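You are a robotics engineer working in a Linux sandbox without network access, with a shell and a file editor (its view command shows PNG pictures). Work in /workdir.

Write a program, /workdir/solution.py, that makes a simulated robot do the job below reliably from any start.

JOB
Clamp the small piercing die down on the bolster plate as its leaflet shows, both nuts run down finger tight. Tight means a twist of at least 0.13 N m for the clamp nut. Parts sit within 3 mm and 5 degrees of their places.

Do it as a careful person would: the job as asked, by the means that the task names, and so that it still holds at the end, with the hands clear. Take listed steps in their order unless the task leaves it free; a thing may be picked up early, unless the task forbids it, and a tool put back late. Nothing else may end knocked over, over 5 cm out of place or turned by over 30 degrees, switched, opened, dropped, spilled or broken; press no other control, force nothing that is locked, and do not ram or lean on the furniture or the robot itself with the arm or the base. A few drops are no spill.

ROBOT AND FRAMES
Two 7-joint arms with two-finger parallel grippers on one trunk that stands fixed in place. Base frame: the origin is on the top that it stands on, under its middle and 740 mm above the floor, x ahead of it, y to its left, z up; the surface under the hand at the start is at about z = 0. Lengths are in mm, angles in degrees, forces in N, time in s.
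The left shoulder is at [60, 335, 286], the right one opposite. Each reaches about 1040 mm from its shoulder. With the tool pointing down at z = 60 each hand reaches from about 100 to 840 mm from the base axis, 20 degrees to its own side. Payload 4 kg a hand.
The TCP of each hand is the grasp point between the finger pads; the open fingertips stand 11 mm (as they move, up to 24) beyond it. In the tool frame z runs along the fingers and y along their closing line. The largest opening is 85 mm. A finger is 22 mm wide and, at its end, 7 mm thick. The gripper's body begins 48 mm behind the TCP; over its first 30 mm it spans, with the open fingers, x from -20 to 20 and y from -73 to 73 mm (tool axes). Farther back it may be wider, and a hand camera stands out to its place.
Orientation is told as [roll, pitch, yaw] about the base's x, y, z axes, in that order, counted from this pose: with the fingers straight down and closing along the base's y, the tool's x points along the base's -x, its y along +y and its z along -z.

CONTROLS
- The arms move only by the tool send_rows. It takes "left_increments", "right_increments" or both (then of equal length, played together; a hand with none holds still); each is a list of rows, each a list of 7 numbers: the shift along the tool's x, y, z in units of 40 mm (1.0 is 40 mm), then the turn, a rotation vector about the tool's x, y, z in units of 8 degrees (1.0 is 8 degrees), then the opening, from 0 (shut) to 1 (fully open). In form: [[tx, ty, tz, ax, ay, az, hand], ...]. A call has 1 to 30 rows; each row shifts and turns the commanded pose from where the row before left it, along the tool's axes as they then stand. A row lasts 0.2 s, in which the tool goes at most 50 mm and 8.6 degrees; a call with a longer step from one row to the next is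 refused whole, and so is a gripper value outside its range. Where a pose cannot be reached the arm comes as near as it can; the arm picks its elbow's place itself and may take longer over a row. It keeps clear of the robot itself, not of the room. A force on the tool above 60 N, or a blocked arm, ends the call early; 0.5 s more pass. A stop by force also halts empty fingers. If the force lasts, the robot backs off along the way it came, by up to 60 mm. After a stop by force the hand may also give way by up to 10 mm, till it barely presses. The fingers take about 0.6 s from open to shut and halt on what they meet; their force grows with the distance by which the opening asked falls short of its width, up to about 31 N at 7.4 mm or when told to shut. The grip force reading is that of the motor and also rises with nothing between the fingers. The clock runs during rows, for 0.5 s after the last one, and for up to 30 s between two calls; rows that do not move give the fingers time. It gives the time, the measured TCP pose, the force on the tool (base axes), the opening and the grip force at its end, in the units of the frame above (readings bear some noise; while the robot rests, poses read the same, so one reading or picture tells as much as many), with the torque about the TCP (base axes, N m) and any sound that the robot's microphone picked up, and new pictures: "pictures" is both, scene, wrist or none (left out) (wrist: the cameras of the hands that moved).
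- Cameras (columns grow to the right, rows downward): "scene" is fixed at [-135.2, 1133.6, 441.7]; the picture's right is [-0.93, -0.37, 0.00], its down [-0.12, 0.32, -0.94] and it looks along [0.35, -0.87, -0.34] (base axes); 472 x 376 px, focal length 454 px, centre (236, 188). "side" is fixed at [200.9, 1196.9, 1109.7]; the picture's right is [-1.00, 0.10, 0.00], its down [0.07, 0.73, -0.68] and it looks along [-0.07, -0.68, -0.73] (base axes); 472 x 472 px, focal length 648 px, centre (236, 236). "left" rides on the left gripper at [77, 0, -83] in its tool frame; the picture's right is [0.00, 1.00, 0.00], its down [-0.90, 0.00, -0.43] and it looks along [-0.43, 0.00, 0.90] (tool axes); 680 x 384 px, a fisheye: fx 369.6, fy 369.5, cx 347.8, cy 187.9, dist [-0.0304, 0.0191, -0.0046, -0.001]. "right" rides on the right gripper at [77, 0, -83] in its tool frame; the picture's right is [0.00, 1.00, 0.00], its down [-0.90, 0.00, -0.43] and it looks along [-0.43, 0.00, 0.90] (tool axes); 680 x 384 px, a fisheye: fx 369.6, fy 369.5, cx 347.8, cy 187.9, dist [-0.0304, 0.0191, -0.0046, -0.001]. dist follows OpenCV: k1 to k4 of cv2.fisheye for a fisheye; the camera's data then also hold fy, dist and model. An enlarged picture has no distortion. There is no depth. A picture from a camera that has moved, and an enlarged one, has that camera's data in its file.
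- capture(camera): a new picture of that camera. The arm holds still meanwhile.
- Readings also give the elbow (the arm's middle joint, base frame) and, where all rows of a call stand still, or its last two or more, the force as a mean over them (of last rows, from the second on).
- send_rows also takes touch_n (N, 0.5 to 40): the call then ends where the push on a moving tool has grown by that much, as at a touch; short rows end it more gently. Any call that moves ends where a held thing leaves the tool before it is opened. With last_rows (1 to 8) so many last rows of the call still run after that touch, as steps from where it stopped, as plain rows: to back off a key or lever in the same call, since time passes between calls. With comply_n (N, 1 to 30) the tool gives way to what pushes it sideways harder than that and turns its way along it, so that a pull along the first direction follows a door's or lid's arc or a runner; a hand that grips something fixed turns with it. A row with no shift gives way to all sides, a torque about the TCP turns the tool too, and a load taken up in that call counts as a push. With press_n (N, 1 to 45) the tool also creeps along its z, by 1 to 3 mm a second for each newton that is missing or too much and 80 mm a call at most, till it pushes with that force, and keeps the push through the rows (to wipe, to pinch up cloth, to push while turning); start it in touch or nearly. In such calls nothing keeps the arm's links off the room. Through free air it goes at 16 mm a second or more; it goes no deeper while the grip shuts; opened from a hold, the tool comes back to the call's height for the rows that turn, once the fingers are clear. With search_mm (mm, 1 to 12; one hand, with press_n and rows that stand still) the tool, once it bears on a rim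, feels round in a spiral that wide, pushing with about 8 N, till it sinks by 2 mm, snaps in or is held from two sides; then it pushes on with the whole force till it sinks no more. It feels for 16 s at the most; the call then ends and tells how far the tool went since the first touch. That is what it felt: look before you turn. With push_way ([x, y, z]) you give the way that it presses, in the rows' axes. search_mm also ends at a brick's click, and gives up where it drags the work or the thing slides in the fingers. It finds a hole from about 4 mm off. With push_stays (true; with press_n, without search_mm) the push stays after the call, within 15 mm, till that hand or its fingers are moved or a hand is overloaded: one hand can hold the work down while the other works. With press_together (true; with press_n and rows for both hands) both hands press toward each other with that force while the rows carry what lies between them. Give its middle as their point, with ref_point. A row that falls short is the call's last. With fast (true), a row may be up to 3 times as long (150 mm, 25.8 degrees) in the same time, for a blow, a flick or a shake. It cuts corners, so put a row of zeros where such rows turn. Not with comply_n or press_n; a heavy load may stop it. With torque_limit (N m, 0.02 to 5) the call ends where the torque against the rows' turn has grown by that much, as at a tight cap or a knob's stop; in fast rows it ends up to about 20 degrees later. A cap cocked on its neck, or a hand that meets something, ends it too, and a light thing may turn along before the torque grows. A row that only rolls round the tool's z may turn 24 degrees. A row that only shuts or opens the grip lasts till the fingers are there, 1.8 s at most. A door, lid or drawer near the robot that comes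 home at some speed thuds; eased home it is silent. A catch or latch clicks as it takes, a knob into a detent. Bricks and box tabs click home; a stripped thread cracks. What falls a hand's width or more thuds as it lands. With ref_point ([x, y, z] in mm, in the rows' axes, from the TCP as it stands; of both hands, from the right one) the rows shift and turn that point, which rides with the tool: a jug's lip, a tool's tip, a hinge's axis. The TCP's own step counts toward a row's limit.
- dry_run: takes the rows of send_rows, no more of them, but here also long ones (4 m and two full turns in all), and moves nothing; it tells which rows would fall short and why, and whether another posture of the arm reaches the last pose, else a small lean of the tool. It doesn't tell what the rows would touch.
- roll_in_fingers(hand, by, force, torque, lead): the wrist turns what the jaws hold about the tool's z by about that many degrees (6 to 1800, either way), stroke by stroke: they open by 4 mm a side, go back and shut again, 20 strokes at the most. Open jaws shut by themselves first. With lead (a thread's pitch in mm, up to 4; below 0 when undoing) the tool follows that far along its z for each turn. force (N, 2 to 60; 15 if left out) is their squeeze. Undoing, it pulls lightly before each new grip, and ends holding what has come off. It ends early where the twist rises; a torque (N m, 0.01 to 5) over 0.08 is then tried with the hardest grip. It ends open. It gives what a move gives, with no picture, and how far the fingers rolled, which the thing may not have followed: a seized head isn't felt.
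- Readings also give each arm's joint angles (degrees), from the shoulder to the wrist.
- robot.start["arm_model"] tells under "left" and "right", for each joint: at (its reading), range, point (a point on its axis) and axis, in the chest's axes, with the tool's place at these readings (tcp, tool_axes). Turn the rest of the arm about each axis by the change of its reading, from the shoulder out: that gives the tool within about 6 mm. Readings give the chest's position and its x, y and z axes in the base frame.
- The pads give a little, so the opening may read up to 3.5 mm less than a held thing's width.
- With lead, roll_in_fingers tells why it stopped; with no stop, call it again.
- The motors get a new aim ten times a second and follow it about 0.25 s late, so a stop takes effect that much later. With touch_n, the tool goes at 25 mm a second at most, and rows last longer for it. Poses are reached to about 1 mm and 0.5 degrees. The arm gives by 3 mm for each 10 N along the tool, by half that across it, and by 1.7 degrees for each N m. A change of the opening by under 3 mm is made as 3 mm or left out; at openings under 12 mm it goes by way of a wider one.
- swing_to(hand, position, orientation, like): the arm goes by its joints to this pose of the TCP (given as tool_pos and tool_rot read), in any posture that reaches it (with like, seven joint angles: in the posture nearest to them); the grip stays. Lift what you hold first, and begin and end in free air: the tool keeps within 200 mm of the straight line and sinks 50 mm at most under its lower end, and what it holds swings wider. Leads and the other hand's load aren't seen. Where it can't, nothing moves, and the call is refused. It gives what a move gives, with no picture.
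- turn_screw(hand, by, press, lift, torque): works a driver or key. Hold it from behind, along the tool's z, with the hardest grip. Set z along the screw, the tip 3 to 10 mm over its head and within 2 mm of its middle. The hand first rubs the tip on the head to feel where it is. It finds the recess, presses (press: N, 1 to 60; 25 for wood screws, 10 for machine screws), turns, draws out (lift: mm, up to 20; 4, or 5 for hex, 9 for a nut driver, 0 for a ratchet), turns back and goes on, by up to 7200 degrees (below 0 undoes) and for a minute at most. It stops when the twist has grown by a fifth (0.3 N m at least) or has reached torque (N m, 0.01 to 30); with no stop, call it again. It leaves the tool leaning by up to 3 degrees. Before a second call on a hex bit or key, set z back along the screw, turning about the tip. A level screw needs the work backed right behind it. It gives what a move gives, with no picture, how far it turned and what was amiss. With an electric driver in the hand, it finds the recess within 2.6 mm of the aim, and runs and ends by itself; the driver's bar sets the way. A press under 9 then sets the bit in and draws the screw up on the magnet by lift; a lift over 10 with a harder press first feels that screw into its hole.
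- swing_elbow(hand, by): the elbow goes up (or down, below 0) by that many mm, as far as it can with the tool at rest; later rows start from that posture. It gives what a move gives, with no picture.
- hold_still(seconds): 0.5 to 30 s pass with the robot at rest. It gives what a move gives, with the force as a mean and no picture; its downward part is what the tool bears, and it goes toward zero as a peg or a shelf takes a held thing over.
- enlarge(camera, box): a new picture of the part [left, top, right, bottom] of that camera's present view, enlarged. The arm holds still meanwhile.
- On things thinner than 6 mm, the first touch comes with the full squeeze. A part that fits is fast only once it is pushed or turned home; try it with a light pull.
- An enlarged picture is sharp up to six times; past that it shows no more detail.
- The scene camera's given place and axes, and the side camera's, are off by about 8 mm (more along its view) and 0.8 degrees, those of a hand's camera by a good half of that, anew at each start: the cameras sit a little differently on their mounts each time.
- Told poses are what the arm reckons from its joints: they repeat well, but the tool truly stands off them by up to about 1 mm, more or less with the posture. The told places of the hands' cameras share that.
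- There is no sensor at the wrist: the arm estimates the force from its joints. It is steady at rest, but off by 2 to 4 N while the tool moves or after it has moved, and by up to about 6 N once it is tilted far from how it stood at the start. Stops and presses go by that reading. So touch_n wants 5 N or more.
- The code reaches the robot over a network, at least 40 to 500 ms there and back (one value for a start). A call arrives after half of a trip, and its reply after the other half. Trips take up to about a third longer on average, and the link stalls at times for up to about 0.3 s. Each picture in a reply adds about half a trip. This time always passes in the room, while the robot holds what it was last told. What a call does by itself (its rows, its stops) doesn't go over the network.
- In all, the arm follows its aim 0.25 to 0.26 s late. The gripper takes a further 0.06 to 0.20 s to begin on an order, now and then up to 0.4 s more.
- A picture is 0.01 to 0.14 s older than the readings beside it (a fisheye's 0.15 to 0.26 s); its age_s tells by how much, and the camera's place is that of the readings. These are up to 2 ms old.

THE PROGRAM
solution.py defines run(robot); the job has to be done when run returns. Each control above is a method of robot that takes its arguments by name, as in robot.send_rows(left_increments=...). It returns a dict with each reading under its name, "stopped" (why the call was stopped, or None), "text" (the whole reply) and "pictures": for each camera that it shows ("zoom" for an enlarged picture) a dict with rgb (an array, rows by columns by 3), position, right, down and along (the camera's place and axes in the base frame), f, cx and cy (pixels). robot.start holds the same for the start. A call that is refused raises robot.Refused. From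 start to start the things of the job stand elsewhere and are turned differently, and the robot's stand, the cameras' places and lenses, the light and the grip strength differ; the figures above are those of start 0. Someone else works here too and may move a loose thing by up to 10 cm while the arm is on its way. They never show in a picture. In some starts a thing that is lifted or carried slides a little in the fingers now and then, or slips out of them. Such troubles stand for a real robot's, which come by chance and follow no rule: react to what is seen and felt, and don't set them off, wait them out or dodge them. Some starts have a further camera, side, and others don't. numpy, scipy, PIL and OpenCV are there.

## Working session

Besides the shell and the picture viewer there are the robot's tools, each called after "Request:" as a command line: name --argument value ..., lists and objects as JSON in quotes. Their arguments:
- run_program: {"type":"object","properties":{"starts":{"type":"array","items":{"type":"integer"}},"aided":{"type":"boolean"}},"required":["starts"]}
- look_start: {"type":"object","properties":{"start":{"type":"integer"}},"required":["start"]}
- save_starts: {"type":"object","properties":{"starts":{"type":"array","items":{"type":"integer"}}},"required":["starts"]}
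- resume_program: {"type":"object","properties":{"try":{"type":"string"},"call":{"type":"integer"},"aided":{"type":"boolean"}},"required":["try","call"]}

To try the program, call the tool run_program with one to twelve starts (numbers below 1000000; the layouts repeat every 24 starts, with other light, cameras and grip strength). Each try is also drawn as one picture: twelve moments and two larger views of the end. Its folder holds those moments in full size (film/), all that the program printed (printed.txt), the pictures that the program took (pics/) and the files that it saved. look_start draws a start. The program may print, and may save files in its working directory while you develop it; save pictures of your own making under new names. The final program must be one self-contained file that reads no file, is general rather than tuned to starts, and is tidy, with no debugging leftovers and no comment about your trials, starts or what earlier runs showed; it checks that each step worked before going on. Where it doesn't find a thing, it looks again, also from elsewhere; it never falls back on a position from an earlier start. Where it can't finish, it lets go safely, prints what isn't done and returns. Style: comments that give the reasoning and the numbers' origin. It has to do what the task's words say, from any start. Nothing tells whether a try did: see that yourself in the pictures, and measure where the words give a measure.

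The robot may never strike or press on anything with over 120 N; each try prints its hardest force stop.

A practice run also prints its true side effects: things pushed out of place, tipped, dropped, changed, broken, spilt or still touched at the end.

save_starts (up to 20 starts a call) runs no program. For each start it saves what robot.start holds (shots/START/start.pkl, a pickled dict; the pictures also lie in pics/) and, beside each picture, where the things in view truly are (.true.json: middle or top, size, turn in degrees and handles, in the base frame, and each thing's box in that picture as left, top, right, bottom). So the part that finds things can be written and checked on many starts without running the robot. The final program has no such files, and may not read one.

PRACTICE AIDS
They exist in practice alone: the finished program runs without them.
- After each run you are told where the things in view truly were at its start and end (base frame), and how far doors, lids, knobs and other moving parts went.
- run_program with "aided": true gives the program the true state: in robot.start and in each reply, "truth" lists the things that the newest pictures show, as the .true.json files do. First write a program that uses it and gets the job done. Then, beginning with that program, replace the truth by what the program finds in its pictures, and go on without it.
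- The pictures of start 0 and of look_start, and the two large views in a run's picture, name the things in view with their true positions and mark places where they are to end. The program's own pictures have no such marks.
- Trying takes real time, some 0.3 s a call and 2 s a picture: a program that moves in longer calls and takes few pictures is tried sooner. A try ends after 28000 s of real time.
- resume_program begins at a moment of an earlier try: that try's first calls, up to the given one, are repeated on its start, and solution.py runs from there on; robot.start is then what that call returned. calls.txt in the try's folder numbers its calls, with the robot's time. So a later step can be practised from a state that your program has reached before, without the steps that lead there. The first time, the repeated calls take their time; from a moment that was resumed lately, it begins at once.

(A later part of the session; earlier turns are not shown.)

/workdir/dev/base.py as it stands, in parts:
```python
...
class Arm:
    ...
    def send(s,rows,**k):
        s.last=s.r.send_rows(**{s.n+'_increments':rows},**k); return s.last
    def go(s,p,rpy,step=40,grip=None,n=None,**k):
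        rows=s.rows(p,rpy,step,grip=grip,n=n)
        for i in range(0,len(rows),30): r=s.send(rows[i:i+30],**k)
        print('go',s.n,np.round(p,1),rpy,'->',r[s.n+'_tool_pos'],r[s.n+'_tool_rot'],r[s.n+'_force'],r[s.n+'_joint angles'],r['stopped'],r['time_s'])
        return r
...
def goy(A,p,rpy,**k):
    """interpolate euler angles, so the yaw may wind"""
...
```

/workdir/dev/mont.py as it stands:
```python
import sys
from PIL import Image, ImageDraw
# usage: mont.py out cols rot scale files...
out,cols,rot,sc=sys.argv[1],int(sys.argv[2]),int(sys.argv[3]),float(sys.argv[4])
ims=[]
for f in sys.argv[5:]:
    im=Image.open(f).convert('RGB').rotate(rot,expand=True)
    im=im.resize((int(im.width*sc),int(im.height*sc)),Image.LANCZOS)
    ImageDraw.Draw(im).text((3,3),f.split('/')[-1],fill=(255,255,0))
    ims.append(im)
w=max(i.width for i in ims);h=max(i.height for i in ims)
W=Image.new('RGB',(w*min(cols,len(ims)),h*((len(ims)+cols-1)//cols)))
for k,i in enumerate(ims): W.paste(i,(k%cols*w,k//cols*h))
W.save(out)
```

View /workdir/pics/t.png

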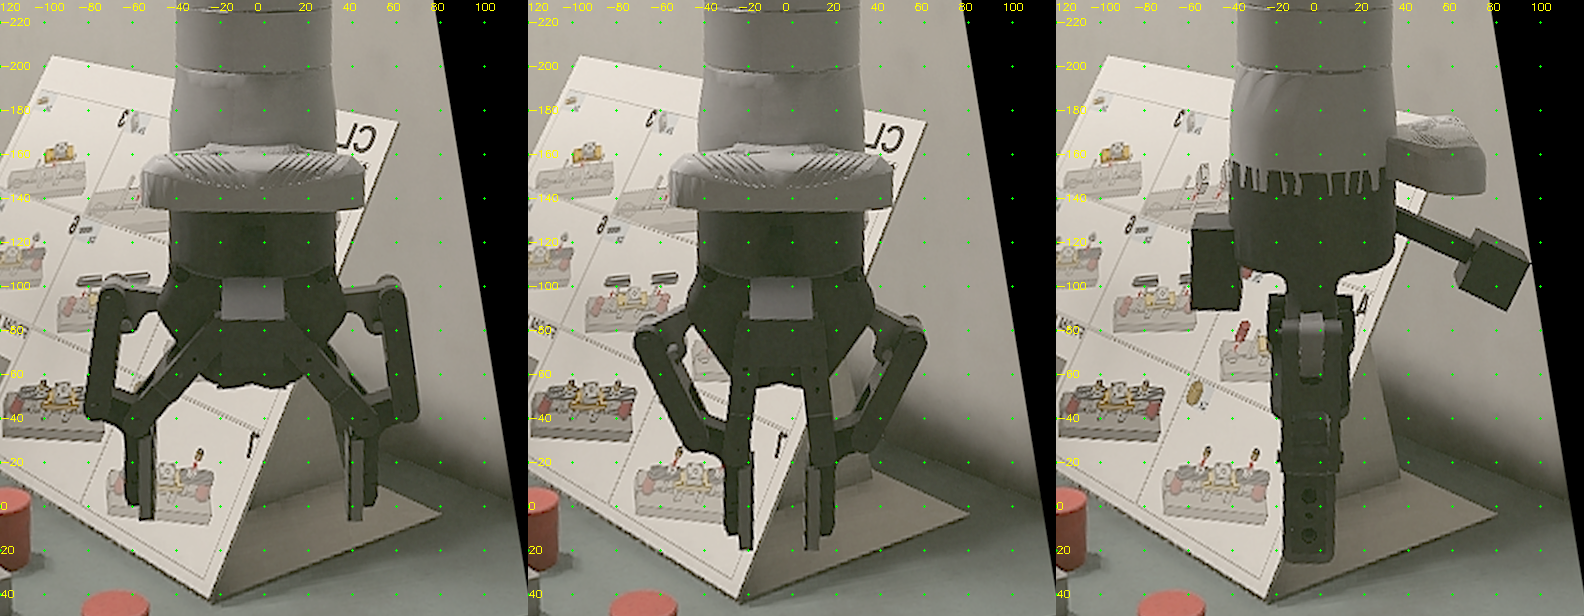

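View /workdir/pics/t2.png

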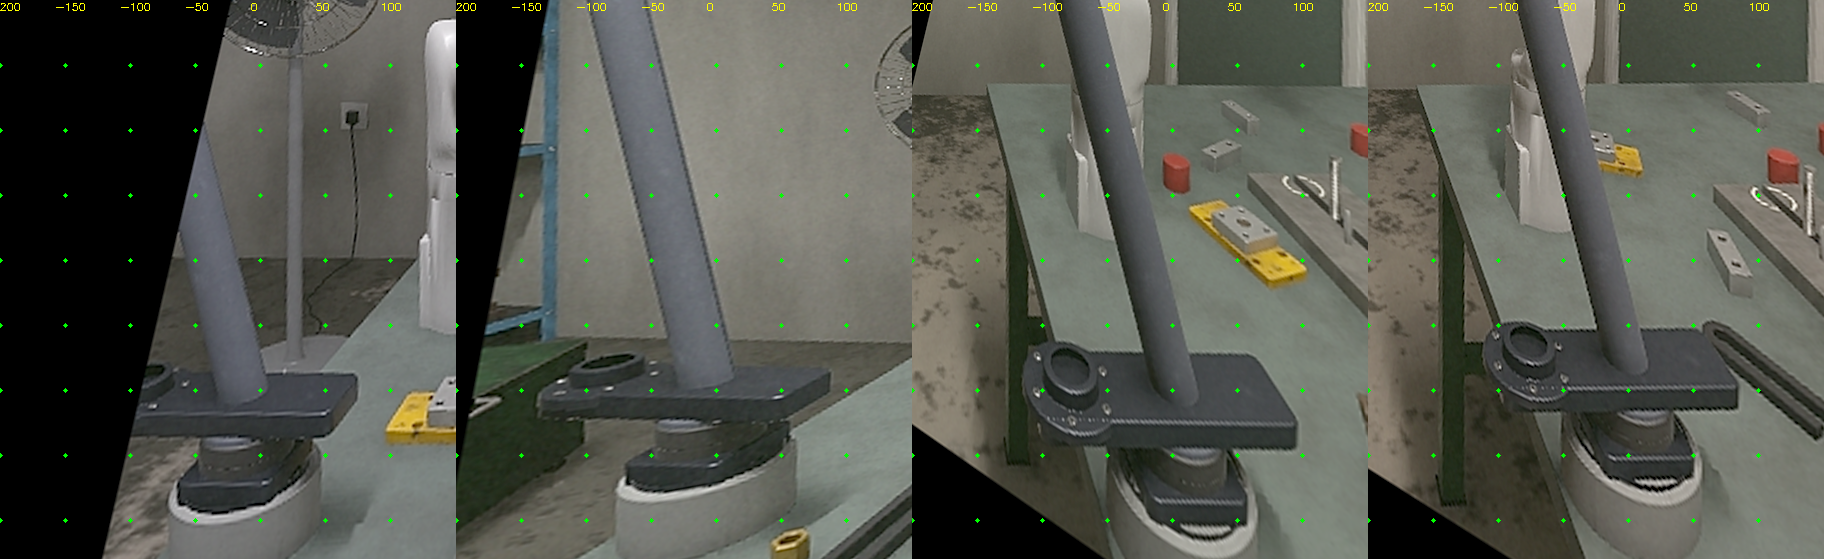

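```bash
cd /workdir
cat > dev/e1.py <<'EOF'
def run(robot):
    A=Arm(robot,'right'); f=open('out.txt','w')
    def P(*a): print(*a,file=f); f.flush()
    def sh(tag,r): P(tag,r['right_tool_pos'],r['right_tool_rot'],r['right_force'],r['right_width'],r['right_gripper_force'],r['stopped'],r['time_s'])
    r=goy(A,[230,90,150],[0,0,-150]); P(r['right_joint angles'],r['right_elbow'])
    r=robot.swing_elbow(hand='right',by=200); A.last=r; sh('elbow',r); P(r['right_joint angles'],r['right_elbow'],[k for k in r if k not in robot.start])
    r=goy(A,[230,-60,100],[0,0,-180]); sh('at',r)
    Z=[0,0,0,0,0,0,1]
    for d in (0,0,.3,.3,.3,-.3,-.3,-.3,1,-1,2,-2):
        sh(f'dx {d}',A.send([[d/40,0,0,0,0,0,1],Z]))
    for k in range(2):
        sh('down',A.send([[0,0,10/40,0,0,0,1]]*4+[Z]))
        sh('up',A.send([[0,0,-10/40,0,0,0,1]]*4+[Z]))
    for k in range(3):
        r=A.go([230,-60,100],[0,0,-180]); sh('fix',r)
    for w in (85,50,20):
        r=A.go([230,-60,34],[0,0,-180],grip=w/85,n=6); sh('pre',r)
        r=A.send([[0,0,2/40,0,0,0,w/85]]*15,touch_n=6); sh('touch',r)
        if w==85: P([k for k in r if k not in robot.start])
        sh('still',robot.hold_still(seconds=.5))
        for k in range(3): sh(' up1',A.send([[0,0,-1/40,0,0,0,w/85]]+[[0,0,0,0,0,0,w/85]]*2))
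    A.go([230,-60,100],[0,0,-180])
    r=robot.dry_run(right_increments=[[0,-25,0,0,0,0,1]]); P({k:v for k,v in r.items() if k!='truth'})
    r=robot.dry_run(right_increments=[[-5,0,0,0,0,0,1],[0,-2,0,0,0,0,1]]); P(r['text'])
    r=robot.dry_run(right_increments=[[1,0,0,0,0,0,1]]); P(r['text'])
    r=robot.roll_in_fingers(hand='right',by=200,lead=1.75,torque=.2); sh('roll',r); P({k:v for k,v in r.items() if k not in robot.start})
EOF
cat dev/base.py dev/e1.py | sed 's/^\( *\)print(.go.*$/\1pass/' > solution.py
```

```text
(no output)
```

Request:
run_program --starts '[0]' --aided true

```text
start 0: the program ran to its end; ended at 61 s after 45 calls; force stops 0; side effects: none; picture: runs/009_start0/film.png
truly, at the start (base frame, mm): piercing die middle [87.0, 561.0, 15.0], turned -152.0 degrees; riser block middle [189.0, 314.0, 13.0], turned 8.0 degrees; heel block middle [360.0, 481.0, 19.0], turned -98.0 degrees; hairpin strap middle [145.0, 46.0, 6.0], turned 27.0 degrees; clamp washer middle [321.0, -32.0, 15.0], turned -85.0 degrees; riser block middle [253.0, 499.0, 13.0], turned 97.0 degrees; heel block middle [389.0, 327.0, 19.0], turned 101.0 degrees; hairpin strap middle [456.0, -64.0, 6.0], turned -84.0 degrees; clamp washer middle [325.0, -85.0, 15.0], turned -85.0 degrees; clamp nut middle [414.0, 33.0, 9.0], turned -34.0 degrees; clamp nut middle [185.0, 220.0, 9.0], turned -13.0 degrees; washer rest middle [323.0, -58.0, 6.0], turned -85.0 degrees; clamping leaflet middle [554.0, 252.0, 133.0], turned -87.0 degrees; trial blank middle [281.0, -255.0, 40.0], turned -90.0 degrees; blank stand middle [296.0, -255.0, 20.0], turned -90.0 degrees; side gauge middle [459.0, -240.0, 4.0], turned 0.0 degrees
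truly, at the end (base frame, mm): piercing die middle [87.0, 561.0, 15.0], turned -152.0 degrees; riser block middle [189.0, 314.0, 13.0], turned 8.0 degrees; heel block middle [360.0, 481.0, 19.0], turned -98.0 degrees; hairpin strap middle [145.0, 46.0, 6.0], turned 27.0 degrees; clamp washer middle [321.0, -32.0, 15.0], turned -85.0 degrees; riser block middle [253.0, 499.0, 13.0], turned 97.0 degrees; heel block middle [389.0, 327.0, 19.0], turned 101.0 degrees; hairpin strap middle [456.0, -64.0, 6.0], turned -84.0 degrees; clamp washer middle [325.0, -85.0, 15.0], turned -85.0 degrees; clamp nut middle [414.0, 33.0, 9.0], turned -34.0 degrees; clamp nut middle [185.0, 220.0, 9.0], turned -13.0 degrees; washer rest middle [323.0, -58.0, 6.0], turned -85.0 degrees; die insert middle [176.0, -235.0, 7.0], turned 90.0 degrees; trial blank middle [281.0, -255.0, 40.0], turned -90.0 degrees; blank stand middle [296.0, -255.0, 20.0], turned -90.0 degrees; die insert middle [176.0, -315.0, 7.0], turned -90.0 degrees
```

```bash
cd /workdir; cat $(ls -d runs/* | tail -1)/out.txt
```

```text
[91.3, 31.9, 35.3, 99.7, -21.9, 55.4, -17.4] [61.0, -104.0, 641.0]
elbow [230.2, 90.1, 151.0] [-0.1, -0.1, -150.0] [-0.3, 0.0, -0.4] 85.1 0.0 None 6.1
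[85.5, 30.4, 26.3, 99.4, -16.3, 53.9, -22.7] [83.0, -116.1, 647.0] ['right hand out of reach, approached as far as the arm can']
at [229.6, -60.4, 99.8] [0.0, 0.2, 179.7] [0.1, 0.8, -0.2] 85.1 0.1 None 7.9
dx 0 [229.6, -60.3, 99.7] [0.0, 0.1, 179.8] [0.1, 0.9, -0.2] 85.1 0.0 None 8.9
dx 0 [229.6, -60.2, 99.8] [0.0, 0.2, 179.8] [0.1, 0.8, -0.2] 85.1 0.1 None 9.9
dx 0.3 [229.6, -60.2, 99.8] [0.0, 0.2, 179.8] [0.2, 0.8, -0.2] 85.1 0.1 None 11.0
dx 0.3 [230.7, -60.0, 99.6] [0.0, 0.1, 179.8] [0.4, 0.5, 0.0] 85.1 0.1 None 12.0
dx 0.3 [230.7, -60.0, 99.7] [0.0, 0.1, 179.8] [0.4, 0.5, 0.0] 85.1 0.1 None 13.0
dx -0.3 [230.7, -60.0, 99.7] [0.0, 0.1, 179.8] [0.4, 0.4, 0.1] 85.1 0.0 None 14.0
dx -0.3 [230.7, -60.0, 99.7] [0.0, 0.1, 179.8] [0.4, 0.5, 0.1] 85.1 0.0 None 15.1
dx -0.3 [229.7, -60.2, 99.5] [0.0, 0.1, 179.8] [0.3, 0.5, 0.1] 85.1 0.0 None 16.1
dx 1 [230.5, -59.8, 99.5] [0.0, 0.1, 179.8] [0.1, 0.1, 0.1] 85.1 0.1 None 17.1
dx -1 [229.7, -60.1, 99.5] [0.0, 0.2, 179.8] [0.0, -0.4, 0.5] 85.1 0.0 None 18.1
dx 2 [232.0, -60.2, 99.4] [0.0, 0.1, 179.8] [0.3, -0.1, 0.1] 85.1 0.1 None 19.2
dx -2 [229.8, -59.8, 99.3] [0.0, 0.2, 179.8] [1.2, 0.7, -0.1] 85.1 0.1 None 20.2
down [230.3, -60.1, 59.6] [0.1, 0.1, 179.8] [-1.4, 0.4, 1.1] 85.1 0.0 None 21.8
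up [229.8, -60.0, 99.8] [0.0, 0.2, 179.8] [-0.7, -1.0, -1.5] 85.1 0.0 None 23.4
down [229.8, -60.1, 59.8] [0.1, 0.1, 179.8] [-0.1, -0.4, 2.0] 85.1 0.1 None 25.1
up [229.8, -59.7, 99.7] [0.0, 0.2, 179.8] [-1.0, -0.7, 0.4] 85.1 0.1 None 26.7
fix [229.7, -59.8, 100.5] [0.0, 0.1, -179.7] [-0.9, -0.2, 1.3] 85.1 0.0 None 27.5
fix [230.1, -61.0, 99.5] [0.2, -0.3, 179.8] [-0.1, -0.2, 0.3] 85.1 0.1 None 28.3
fix [229.6, -59.0, 100.4] [0.0, 0.2, 179.8] [0.0, -0.2, 1.0] 85.1 0.1 None 29.1
pre [230.0, -60.7, 33.4] [-0.1, -0.1, -179.9] [-0.2, -0.1, 1.3] 85.1 0.1 None 31.0
touch [230.6, -60.4, 11.0] [-0.1, 0.0, -179.9] [-0.2, -0.2, 2.0] 85.1 0.4 stopped in row 14 (right hand): the force on the tool changed by as much as was asked; the commanded pose now lies on the row's line, as far along as the tool got 34.4
["right joints allow a turn about the tool's z of", 'stopped in row 14 (right hand)']
still [230.6, -60.4, 11.0] [-0.1, 0.0, -179.9] [-0.2, -0.4, 1.6] 85.1 0.3 None 35.5
 up1 [230.5, -60.2, 11.7] [-0.2, 0.0, -179.9] [0.1, -0.7, 0.1] 85.1 0.1 None 36.8
 up1 [230.5, -60.1, 13.0] [-0.2, 0.0, -179.9] [-0.2, -0.4, 0.0] 85.1 0.0 None 38.0
 up1 [230.7, -60.2, 13.9] [-0.2, 0.0, -179.9] [-0.8, 0.1, -0.6] 85.1 0.1 None 39.2
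pre [229.9, -60.5, 33.9] [-0.2, 0.0, -179.9] [0.0, -0.4, -0.8] 50.4 0.0 None 41.0
touch [230.2, -60.0, 21.3] [-0.1, 0.0, -179.9] [0.3, 0.2, 2.2] 50.4 0.3 stopped in row 9 (right hand): the force on the tool changed by as much as was asked; the commanded pose now lies on the row's line, as far along as the tool got 43.4
still [230.3, -60.0, 21.3] [-0.2, 0.0, -179.9] [0.6, 0.0, 2.0] 50.4 0.3 None 44.5
 up1 [229.9, -59.9, 22.1] [-0.2, 0.0, -179.9] [0.5, 0.4, 0.7] 50.4 0.0 None 45.7
 up1 [230.1, -59.9, 23.0] [-0.2, 0.0, -179.9] [0.2, 0.5, -0.5] 50.4 0.0 None 47.0
 up1 [230.0, -60.2, 23.9] [-0.2, 0.0, -179.9] [0.2, 0.6, -0.5] 50.4 0.0 None 48.2
pre [229.8, -60.2, 34.2] [-0.2, 0.0, -179.9] [-0.3, 0.2, 0.2] 20.3 0.2 None 50.0
touch [229.6, -60.4, 24.4] [-0.1, 0.0, -179.9] [-0.5, -1.0, 1.3] 20.3 0.0 stopped in row 8 (right hand): the force on the tool changed by as much as was asked; the commanded pose now lies on the row's line, as far along as the tool got 52.1
still [229.6, -60.3, 24.4] [-0.2, 0.0, -179.9] [-0.6, -1.0, 0.5] 20.3 0.2 None 53.3
 up1 [229.8, -60.1, 25.2] [-0.2, 0.0, -179.9] [-0.3, -0.5, -0.2] 20.3 0.0 None 54.5
 up1 [229.6, -60.6, 26.3] [-0.2, 0.0, -179.9] [0.0, -0.2, 0.1] 20.3 0.0 None 55.7
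 up1 [229.7, -60.3, 27.3] [-0.2, 0.0, -179.9] [-0.6, -0.4, 0.1] 20.3 0.0 None 56.9
{'stopped': None, 'text': 'right hand would fall short: row 1 (row 1: joint 4 at its end (1 is at the shoulder); short by 566.0 mm and 0.0 degrees; no clear posture reaches the last pose from here)', 'right hand would fall short': 'row 1 (row 1: joint 4 at its end (1 is at the shoulder); short by 566.0 mm and 0.0 degrees; no clear posture reaches the last pose from here)', 'pictures': {}}
right hand would fall short: row 2 (row 2: the arm would meet the robot's body; short by 69.0 mm and 0.0 degrees; no clear posture reaches the last pose from here)
every row is in reach
roll [230.5, -60.0, 99.8] [0.3, 0.1, -180.0] [-0.5, 0.4, 0.3] 0.0 23.6 the jaws are shut, and hold nothing 60.8
{'left_mean force': [0.05, 0.05, -0.06], 'right_mean force': [-0.47, 0.53, 0.42], 'fingers rolled': 0.0, 'strokes': 0}
```

```bash
cd /workdir
mkdir -p src; cat > src/a_geometry.py <<'EOF'
"""Clamp the piercing die on the bolster plate, in the order of the leaflet.

Everything is found with the hand cameras by fitting the known outlines of the
parts to edges in the pictures.  Lengths are in mm, angles in degrees, forces
in N; a pose is a 4 x 4 matrix, in the base frame unless said otherwise.
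"""
import cv2
import numpy as np
from scipy.spatial.transform import Rotation

inv, norm = np.linalg.inv, np.linalg.norm


class Trouble(Exception):
    """A step has not worked; the message says what was seen or felt."""


# ---------------------------------------------------------------- geometry

def pose(position=(0, 0, 0), rotation=np.eye(3)):
    matrix = np.eye(4)
    matrix[:3, :3], matrix[:3, 3] = rotation, position
    return matrix


def turn(vector):
    return Rotation.from_rotvec(vector, degrees=True).as_matrix()


def turn_vector(rotation):
    return Rotation.from_matrix(rotation[:3, :3]).as_rotvec(degrees=True)


def flat(x=0.0, y=0.0, z=0.0, yaw=0.0):
    return pose((x, y, z), turn([0, 0, yaw]))


def nudge(six):
    """A small change of pose: three shifts and a rotation vector."""
    return pose(six[:3], turn(six[3:6]))


def raised(matrix, height):
    return flat(z=height) @ matrix


def apply(matrix, points):
    return np.asarray(points, float) @ matrix[:3, :3].T + matrix[:3, 3]


def yaw_of(matrix):
    return np.degrees(np.arctan2(matrix[1, 0], matrix[0, 0]))


def tilt_of(matrix):
    """Angle between the z axis of a pose and the vertical."""
    return np.degrees(np.arccos(min(1.0, abs(matrix[2, 2]))))


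def apart(first, second):
    """Distance between two poses as seen from above."""
    return norm(first[:2, 3] - second[:2, 3])


def wrap(angle, period=360.0):
    return (angle + period / 2) % period - period / 2


# Outlines are arrays of rows [x, y, z, tx, ty, tz]: points with their tangents.

def line(start, end, spacing=2.0):
    start, end = np.array(start, float), np.array(end, float)
    length = norm(end - start)
    count = max(1, round(length / spacing))
    points = start + np.outer((np.arange(count) + 0.5) / count, end - start)
    return np.c_[points, np.tile((end - start) / length, (count, 1))]


def arc(x, y, z, radius, first=0.0, last=360.0, spacing=1.2):
    count = round(np.radians(last - first) * radius / spacing)
    angle = np.radians(first + (last - first) * (np.arange(count) + 0.5) / count)
    cos, sin, zero = np.cos(angle), np.sin(angle), np.zeros(count)
    return np.c_[x + radius * cos, y + radius * sin, z + zero, -sin, cos, zero]


def polygon(corners, z, spacing=2.0):
    return np.vstack([line((*a, z), (*b, z), spacing)
                      for a, b in zip(corners, np.roll(corners, -1, axis=0))])


def oblong(half_x, half_y, cut=0.0):
    """Corners of a rectangle, anticlockwise, with its corners cut off if asked."""
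    if not cut:
        return np.array([(half_x, half_y), (-half_x, half_y), (-half_x, -half_y), (half_x, -half_y)])
    half = [(half_x, half_y - cut), (half_x - cut, half_y), (cut - half_x, half_y), (-half_x, half_y - cut)]
    return np.vstack([half, -np.array(half)])


def regular(radius, sides=16):
    angle = np.radians(np.arange(sides) * 360.0 / sides)
    return radius * np.c_[np.cos(angle), np.sin(angle)]


def prism(corners, bottom, top, at=(0, 0)):
    """A convex upright solid as rows [nx, ny, nz, d]; inside, n . p <= d."""
    corners = np.asarray(corners, float) + at
    side = np.roll(corners, -1, axis=0) - corners
    normals = side[:, ::-1] * [1, -1] / norm(side, axis=1)[:, None]
    walls = np.c_[normals, np.zeros(len(corners)), (normals * corners).sum(axis=1)]
    return np.vstack([walls, [0, 0, 1, top], [0, 0, -1, -bottom]])


def moved_solids(matrix, solids):
    moved = []
    for solid in solids:
        normals = solid[:, :3] @ matrix[:3, :3].T
        moved.append(np.c_[normals, solid[:, 3] + normals @ matrix[:3, 3]])
    return moved


def hidden(points, eye, solids, margin):
    """Which points an eye cannot see for the solids, each grown by the margin."""
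    blocked = np.zeros(len(points), bool)
    for solid in solids:
        room = solid[:, 3] + margin - points @ solid[:, :3].T
        rate = (eye - points) @ solid[:, :3].T
        share = room / np.where(abs(rate) < 1e-9, 1e-9, rate)
        enters = np.where(rate <= -1e-9, share, 0).max(axis=1)
        leaves = np.where(rate > -1e-9, share, 1).min(axis=1)
        blocked |= enters < leaves
    return blocked


EOF
cat > src/d_arm.py <<'EOF'
# ---------------------------------------------------------------- the arms

DOWN = np.diag([-1.0, 1.0, -1.0])      # tool axes at roll, pitch and yaw zero
# The hand camera in the tool frame as the robot tells it; its true place on
# the mount is measured at each start.
CAMERA = pose((77.0, 0.0, -83.8), np.array([[0, -0.903, -0.43], [1, 0, 0], [0, -0.43, 0.903]]))
SHOULDER = {"left": np.array([60.0, 330.0, 286.0]), "right": np.array([60.0, -330.0, 286.0])}
UPPER_ARM, FOREARM, HAND = 420.8, 314.4, 309.5   # from robot.start["arm_model"]
LINK_RADIUS = 48.0
# Shoulder to wrist: 244 mm with the elbow at its stop, 735 mm stretched.
WRIST_RANGE = (256.0, 724.0)
FULL_OPENING = 85.0


def tip_reach(opening):
    """How far the fingertips stand beyond the TCP: they ride on links 57 mm long."""
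    def along(width):
        return np.sqrt(57.15 ** 2 - (width / 2 - 5.0) ** 2)
    return 11.3 + along(opening) - along(FULL_OPENING)


def hand_boxes(opening):
    """The hand as boxes [low corner, high corner] in the tool frame; the first six are the fingers."""
    pad, tip = opening / 2, tip_reach(opening)
    finger = [[(-11, pad, tip - 40), (11, pad + 7.5, tip)],
              [(-11, pad, tip - 40), (11, pad + 14, tip - 6)],
              [(-18, pad, tip - 60), (18, pad + 33, tip - 38)]]
    other = [[(low[0], -high[1], low[2]), (high[0], -low[1], high[2])] for low, high in finger]
    links = min(76, pad + 47)
    body = [[(-20, -links, tip - 78), (20, links, tip - 56)],
            [(-20, -76, -104), (20, 76, tip - 76)],
            [(-39, -39, -HAND), (39, 39, -98)],       # palm and wrist
            [(38, -16, -135), (101, 16, -84)],        # camera on its stalk
            [(38, -51, -178), (81, 51, -137)],        # the arm's own camera housing
            [(-56, -16, -130), (-30, 16, -84)]]       # plug housing
    return np.array(finger + other + body, float)


def box_solid(box):
    return np.c_[np.vstack([np.eye(3), -np.eye(3)]), np.r_[box[1], -box[0]]]


def box_gap(boxes, spheres):
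    """Least distance between boxes and spheres [x, y, z, radius] given in the same frame."""
    if not len(spheres):
        return np.inf
    centres = spheres[None, :, :3]
    outside = np.maximum(np.maximum(boxes[:, :1] - centres, centres - boxes[:, 1:]), 0)
    return (norm(outside, axis=2) - spheres[:, 3]).min()


def rod(start, end, radius):
    """A rod as a row of spheres."""
    return np.c_[np.linspace(start, end, int(norm(np.subtract(end, start)) / (0.6 * radius)) + 2),
                 ][:, :3].dot(np.eye(3, 4)) + [0, 0, 0, radius]


def rod_gap(start, end, spheres):
    """Least distance between the axis of a rod and spheres."""
    span = end - start
    share = np.clip((spheres[:, :3] - start) @ span / (span @ span), 0, 1)
    return (norm(start + np.outer(share, span) - spheres[:, :3], axis=1) - spheres[:, 3]).min()


def tool_pose(position, yaw, lean=(0, 0, 0)):
    """The tool pointing down, turned by the yaw and then leant by a level rotation vector."""
    return pose(position, turn(lean) @ turn([0, 0, yaw]) @ DOWN)


def yaw_and_lean(tool):
    axis = np.cross([0, 0, -1.0], tool[:3, 2])
    lean = axis / max(norm(axis), 1e-9) * tilt_of(tool)
    return yaw_of(turn(-lean) @ tool[:3, :3] @ DOWN), lean


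class Arm:
    """One arm.  Rows are steps from the commanded pose, which is therefore kept in `aim`."""

    def __init__(self, robot, name):
        self.robot, self.name, self.shoulder = robot, name, SHOULDER[name]
        self.reply = robot.start
        self.aim = self.tool
        self.opening = FULL_OPENING      # as asked; 0 while gripping
        self.mount = CAMERA
        self.load = None                 # (shape, its pose in the tool frame)

    def reading(self, key):
        return np.array(self.reply[f"{self.name}_{key}"], float)

    @property
    def tool(self):
        rotation = Rotation.from_euler("xyz", self.reading("tool_rot"), degrees=True).as_matrix()
        return pose(self.reading("tool_pos"), rotation @ DOWN)

    @property
    def width(self):
        return float(self.reading("width"))

    def posture(self, tool):
        """Elbow, wrist and strain (0 = easy) with the elbow up, or None if out of reach."""
        wrist = tool[:3, 3] - HAND * tool[:3, 2]
        span = wrist - self.shoulder
        distance = norm(span)
        if not WRIST_RANGE[0] <= distance <= WRIST_RANGE[1] or norm(span[:2]) < 120:
            return None
        hinge = np.array([-span[1], span[0], 0]) / norm(span[:2])
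        lift = np.arccos((UPPER_ARM ** 2 + distance ** 2 - FOREARM ** 2) / (2 * UPPER_ARM * distance))
        elbow = self.shoulder + turn(-np.degrees(lift) * hinge) @ span * UPPER_ARM / distance
        forearm = (wrist - elbow) / FOREARM
        bend_axis = np.cross(forearm, tool[:3, 2])
        bend = np.degrees(np.arctan2(norm(bend_axis), forearm @ tool[:3, 2]))
        roll = np.degrees(np.arctan2(abs(bend_axis @ tool[:3, 0]), -bend_axis @ tool[:3, 1]))
        # Joints 6 and 7 end at 117 and 175 degrees, and a straight wrist is singular.
        if not 15 <= bend <= 110 or roll > 165 or bend_axis @ hinge <= 0:
            return None
        strain = max(0, 290 - distance, distance - 680) / 40 + max(0, roll - 110) / 50
        return elbow, wrist, strain

    def wound_yaw(self, tool):
        """Yaw counted so that going from one to another never crosses the stop of joint 7,
        which is met where the camera faces the arm's own base."""
        span = tool[:3, 3] - HAND * tool[:3, 2] - self.shoulder
        middle = np.degrees(np.arctan2(span[1], span[0])) - 180
        return middle + wrap(yaw_and_lean(tool)[0] - middle)

    def steps(self, start, end, stride=36.0):
        """Poses from start (left out) to end, each within one row of the one before."""
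        first, last = self.wound_yaw(start), self.wound_yaw(end)
        if norm(turn_vector(inv(start) @ end)) < 25 and norm(end[:3, 3] - start[:3, 3]) < 60:
            last = first + wrap(last - first)
        lean, last_lean = yaw_and_lean(start)[1], yaw_and_lean(end)[1]
        shift = end[:3, 3] - start[:3, 3]
        count = int(max(norm(shift) / stride, np.hypot(last - first, norm(last_lean - lean)) / 7.5)) + 1
        return [tool_pose(start[:3, 3] + k * shift, first + k * (last - first), lean + k * (last_lean - lean))
                for k in np.arange(1, count + 1) / count]

    def rows(self, path):
        rows = []
        for before, after in zip([self.aim] + path, path):
            step = inv(before) @ after
            rows.append([*map(float, np.r_[step[:3, 3] / 40, turn_vector(step) / 8]),
                         self.opening / FULL_OPENING])
        return {f"{self.name}_increments": rows}

    def play(self, path, **options):
        """Send the poses as rows; returns why the arm stopped, or None."""
        for first in range(0, len(path), 30):
            part = path[first:first + 30]
            self.reply = self.robot.send_rows(**self.rows(part), **options)
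            self.aim = part[-1]
            if self.reply["stopped"] or norm(self.tool[:3, 3] - self.aim[:3, 3]) > 8:
                self.aim = self.tool
                return self.reply["stopped"] or "the arm fell short"
        return None

    def move(self, goal, stride=36.0, **options):
        return self.play(self.steps(self.aim, goal, stride) + [goal], **options)

    def set_opening(self, opening):
        self.opening = float(np.clip(opening, 0, FULL_OPENING))
        self.play([self.aim] * 3)

    def fingers(self):
        """The fingers as solids in the tool frame."""
        return [box_solid(box) for box in hand_boxes(self.width)[:6]]

    def look(self, point=None, radius=None):
        """An enlarged picture round a point, or of all that the fingers leave free."""
        box = [70.0, 0.0, 625.0, 270.0]
        if point is not None:
            lens = self.robot.start["pictures"][self.name]
            seen = apply(inv(self.tool @ self.mount), point)
            angle = np.arctan2(norm(seen[:2]), seen[2])          # the fisheye is nearly equidistant
            middle = [lens["cx"], lens["cy"]] + lens["f"] * angle * seen[:2] / max(norm(seen[:2]), 1e-9)
            half = lens["f"] * np.arctan2(radius, norm(seen))
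            size = np.array(lens["rgb"].shape[1::-1])
            middle = np.clip(middle, 20, size - 20)
            box = [*map(float, np.r_[np.maximum(middle - half, 0), np.minimum(middle + half, size)])]
        picture = self.robot.enlarge(camera=self.name, box=box)["pictures"]["zoom"]
        # The camera's axes are told more finely than the tool's angles.
        axes = np.array([picture["right"], picture["down"], picture["along"]]).T @ CAMERA[:3, :3].T
        tool = pose(self.reading("tool_pos"), Rotation.from_matrix(axes).as_matrix())
        return Shot(picture, tool, self.mount, self.fingers())


EOF
python3 - <<'EOF'
import re
s=open('/workdir/src/d_arm.py').read()
old=s[s.index('    return np.c_[np.linspace(start, end'):s.index('def rod_gap')]
s=s.replace(old,'''    count = int(norm(np.subtract(end, start)) / (0.6 * radius)) + 2
    return np.linspace([*start, radius], [*end, radius], count)


''')
s=s.replace('''CAMERA = pose((77.0, 0.0, -83.8), np.array([[0, -0.903, -0.43], [1, 0, 0], [0, -0.43, 0.903]]))''','''CAMERA = pose((77.0, 0.0, -83.8), turn([0, -25.48, 0]) @ turn([0, 0, 90]))''')
open('/workdir/src/d_arm.py','w').write(s)
EOF
cat > dev/e1.py <<'EOF'
import pickle
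class Shot:
    def __init__(s,picture,tool,mount,fingers): s.d=(picture,tool)
def run(robot):
    L,R=Arm(robot,'left'),Arm(robot,'right'); log=[]
    def go(A,x,y,z,yaw):
        g=tool_pose((x,y,z),yaw); path=A.steps(A.aim,g)
        bad=sum(A.posture(p) is None for p in path)
        st=A.play(path+[g]*2)
        if st or bad: print(A.name,x,y,z,yaw,bad,st,A.reading('joint angles'))
    def up(A): A.move(pose((*A.aim[:2,3],310),A.aim[:3,:3]))
    def see(A,*a): go(A,*a); log.append((A.name,*A.look().d))
    up(L); up(R)
    go(R,280,-520,310,-150)
    see(L,470,560,310,-130); see(L,230,590,310,-150); see(L,260,250,310,-190)
    go(L,330,450,310,-150); go(L,150,660,310,-100)
    see(R,240,-90,310,-150); see(R,470,-110,310,-170); see(R,440,200,310,-180)
    pickle.dump((log,robot.start.get('truth')),open('log.pkl','wb'))
EOF
cat src/a_geometry.py src/d_arm.py dev/e1.py > solution.py; python3 -c "
exec(open('solution.py').read()); print(CAMERA.round(4))"
```

```text
[[  0.      -0.9027  -0.4302  77.    ]
 [  1.       0.       0.       0.    ]
 [  0.      -0.4302   0.9027 -83.8   ]
 [  0.       0.       0.       1.    ]]
```

Request:
run_program --starts '[2]' --aided true

```text
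start 2: the program ran to its end; ended at 33 s after 17 calls; force stops 0; side effects: none; picture: runs/010_start2/film.png
truly, at the start (base frame, mm): piercing die middle [232.0, 516.0, 15.0], turned 102.0 degrees; riser block middle [394.0, 168.0, 13.0], turned -80.0 degrees; heel block middle [44.0, 210.0, 19.0], turned -19.0 degrees; hairpin strap middle [118.0, -51.0, 6.0], turned 99.0 degrees; clamp washer middle [330.0, -52.0, 15.0], turned -117.0 degrees; riser block middle [142.0, 171.0, 13.0], turned -85.0 degrees; heel block middle [583.0, 489.0, 19.0], turned 1.0 degrees; hairpin strap middle [476.0, -129.0, 6.0], turned 170.0 degrees; clamp washer middle [305.0, -100.0, 15.0], turned -117.0 degrees; clamp nut middle [169.0, 78.0, 9.0], turned -69.0 degrees; clamp nut middle [217.0, 198.0, 9.0], turned 132.0 degrees; washer rest middle [317.0, -76.0, 6.0], turned -117.0 degrees; clamping leaflet middle [562.0, 170.0, 133.0], turned -89.0 degrees; trial blank middle [281.0, -305.0, 40.0], turned -90.0 degrees; blank stand middle [296.0, -305.0, 20.0], turned -90.0 degrees; side gauge middle [459.0, -290.0, 4.0], turned 0.0 degrees
truly, at the end (base frame, mm): piercing die middle [232.0, 516.0, 15.0], turned 102.0 degrees; riser block middle [394.0, 168.0, 13.0], turned -80.0 degrees; heel block middle [44.0, 210.0, 19.0], turned -19.0 degrees; hairpin strap middle [118.0, -51.0, 6.0], turned 99.0 degrees; clamp washer middle [330.0, -52.0, 15.0], turned -117.0 degrees; riser block middle [142.0, 171.0, 13.0], turned -85.0 degrees; heel block middle [583.0, 489.0, 19.0], turned 1.0 degrees; hairpin strap middle [476.0, -129.0, 6.0], turned 170.0 degrees; clamp washer middle [305.0, -100.0, 15.0], turned -117.0 degrees; clamp nut middle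 [169.0, 78.0, 9.0], turned -69.0 degrees; clamp nut middle [217.0, 198.0, 9.0], turned 132.0 degrees; clamping leaflet middle [562.0, 170.0, 133.0], turned -89.0 degrees; washer rest middle [317.0, -76.0, 6.0], turned -117.0 degrees
right 440 200 310 -180 1 None [ 54.1  59.   -3.2   9.4   3.  111.8 -54.5]
```

```bash
cd /workdir; D=$(ls -d runs/* | tail -1); python3 dev/mont.py pics/t.png 3 0 0.75 $D/pics/*zoom.png
```

```text
(no output)
```

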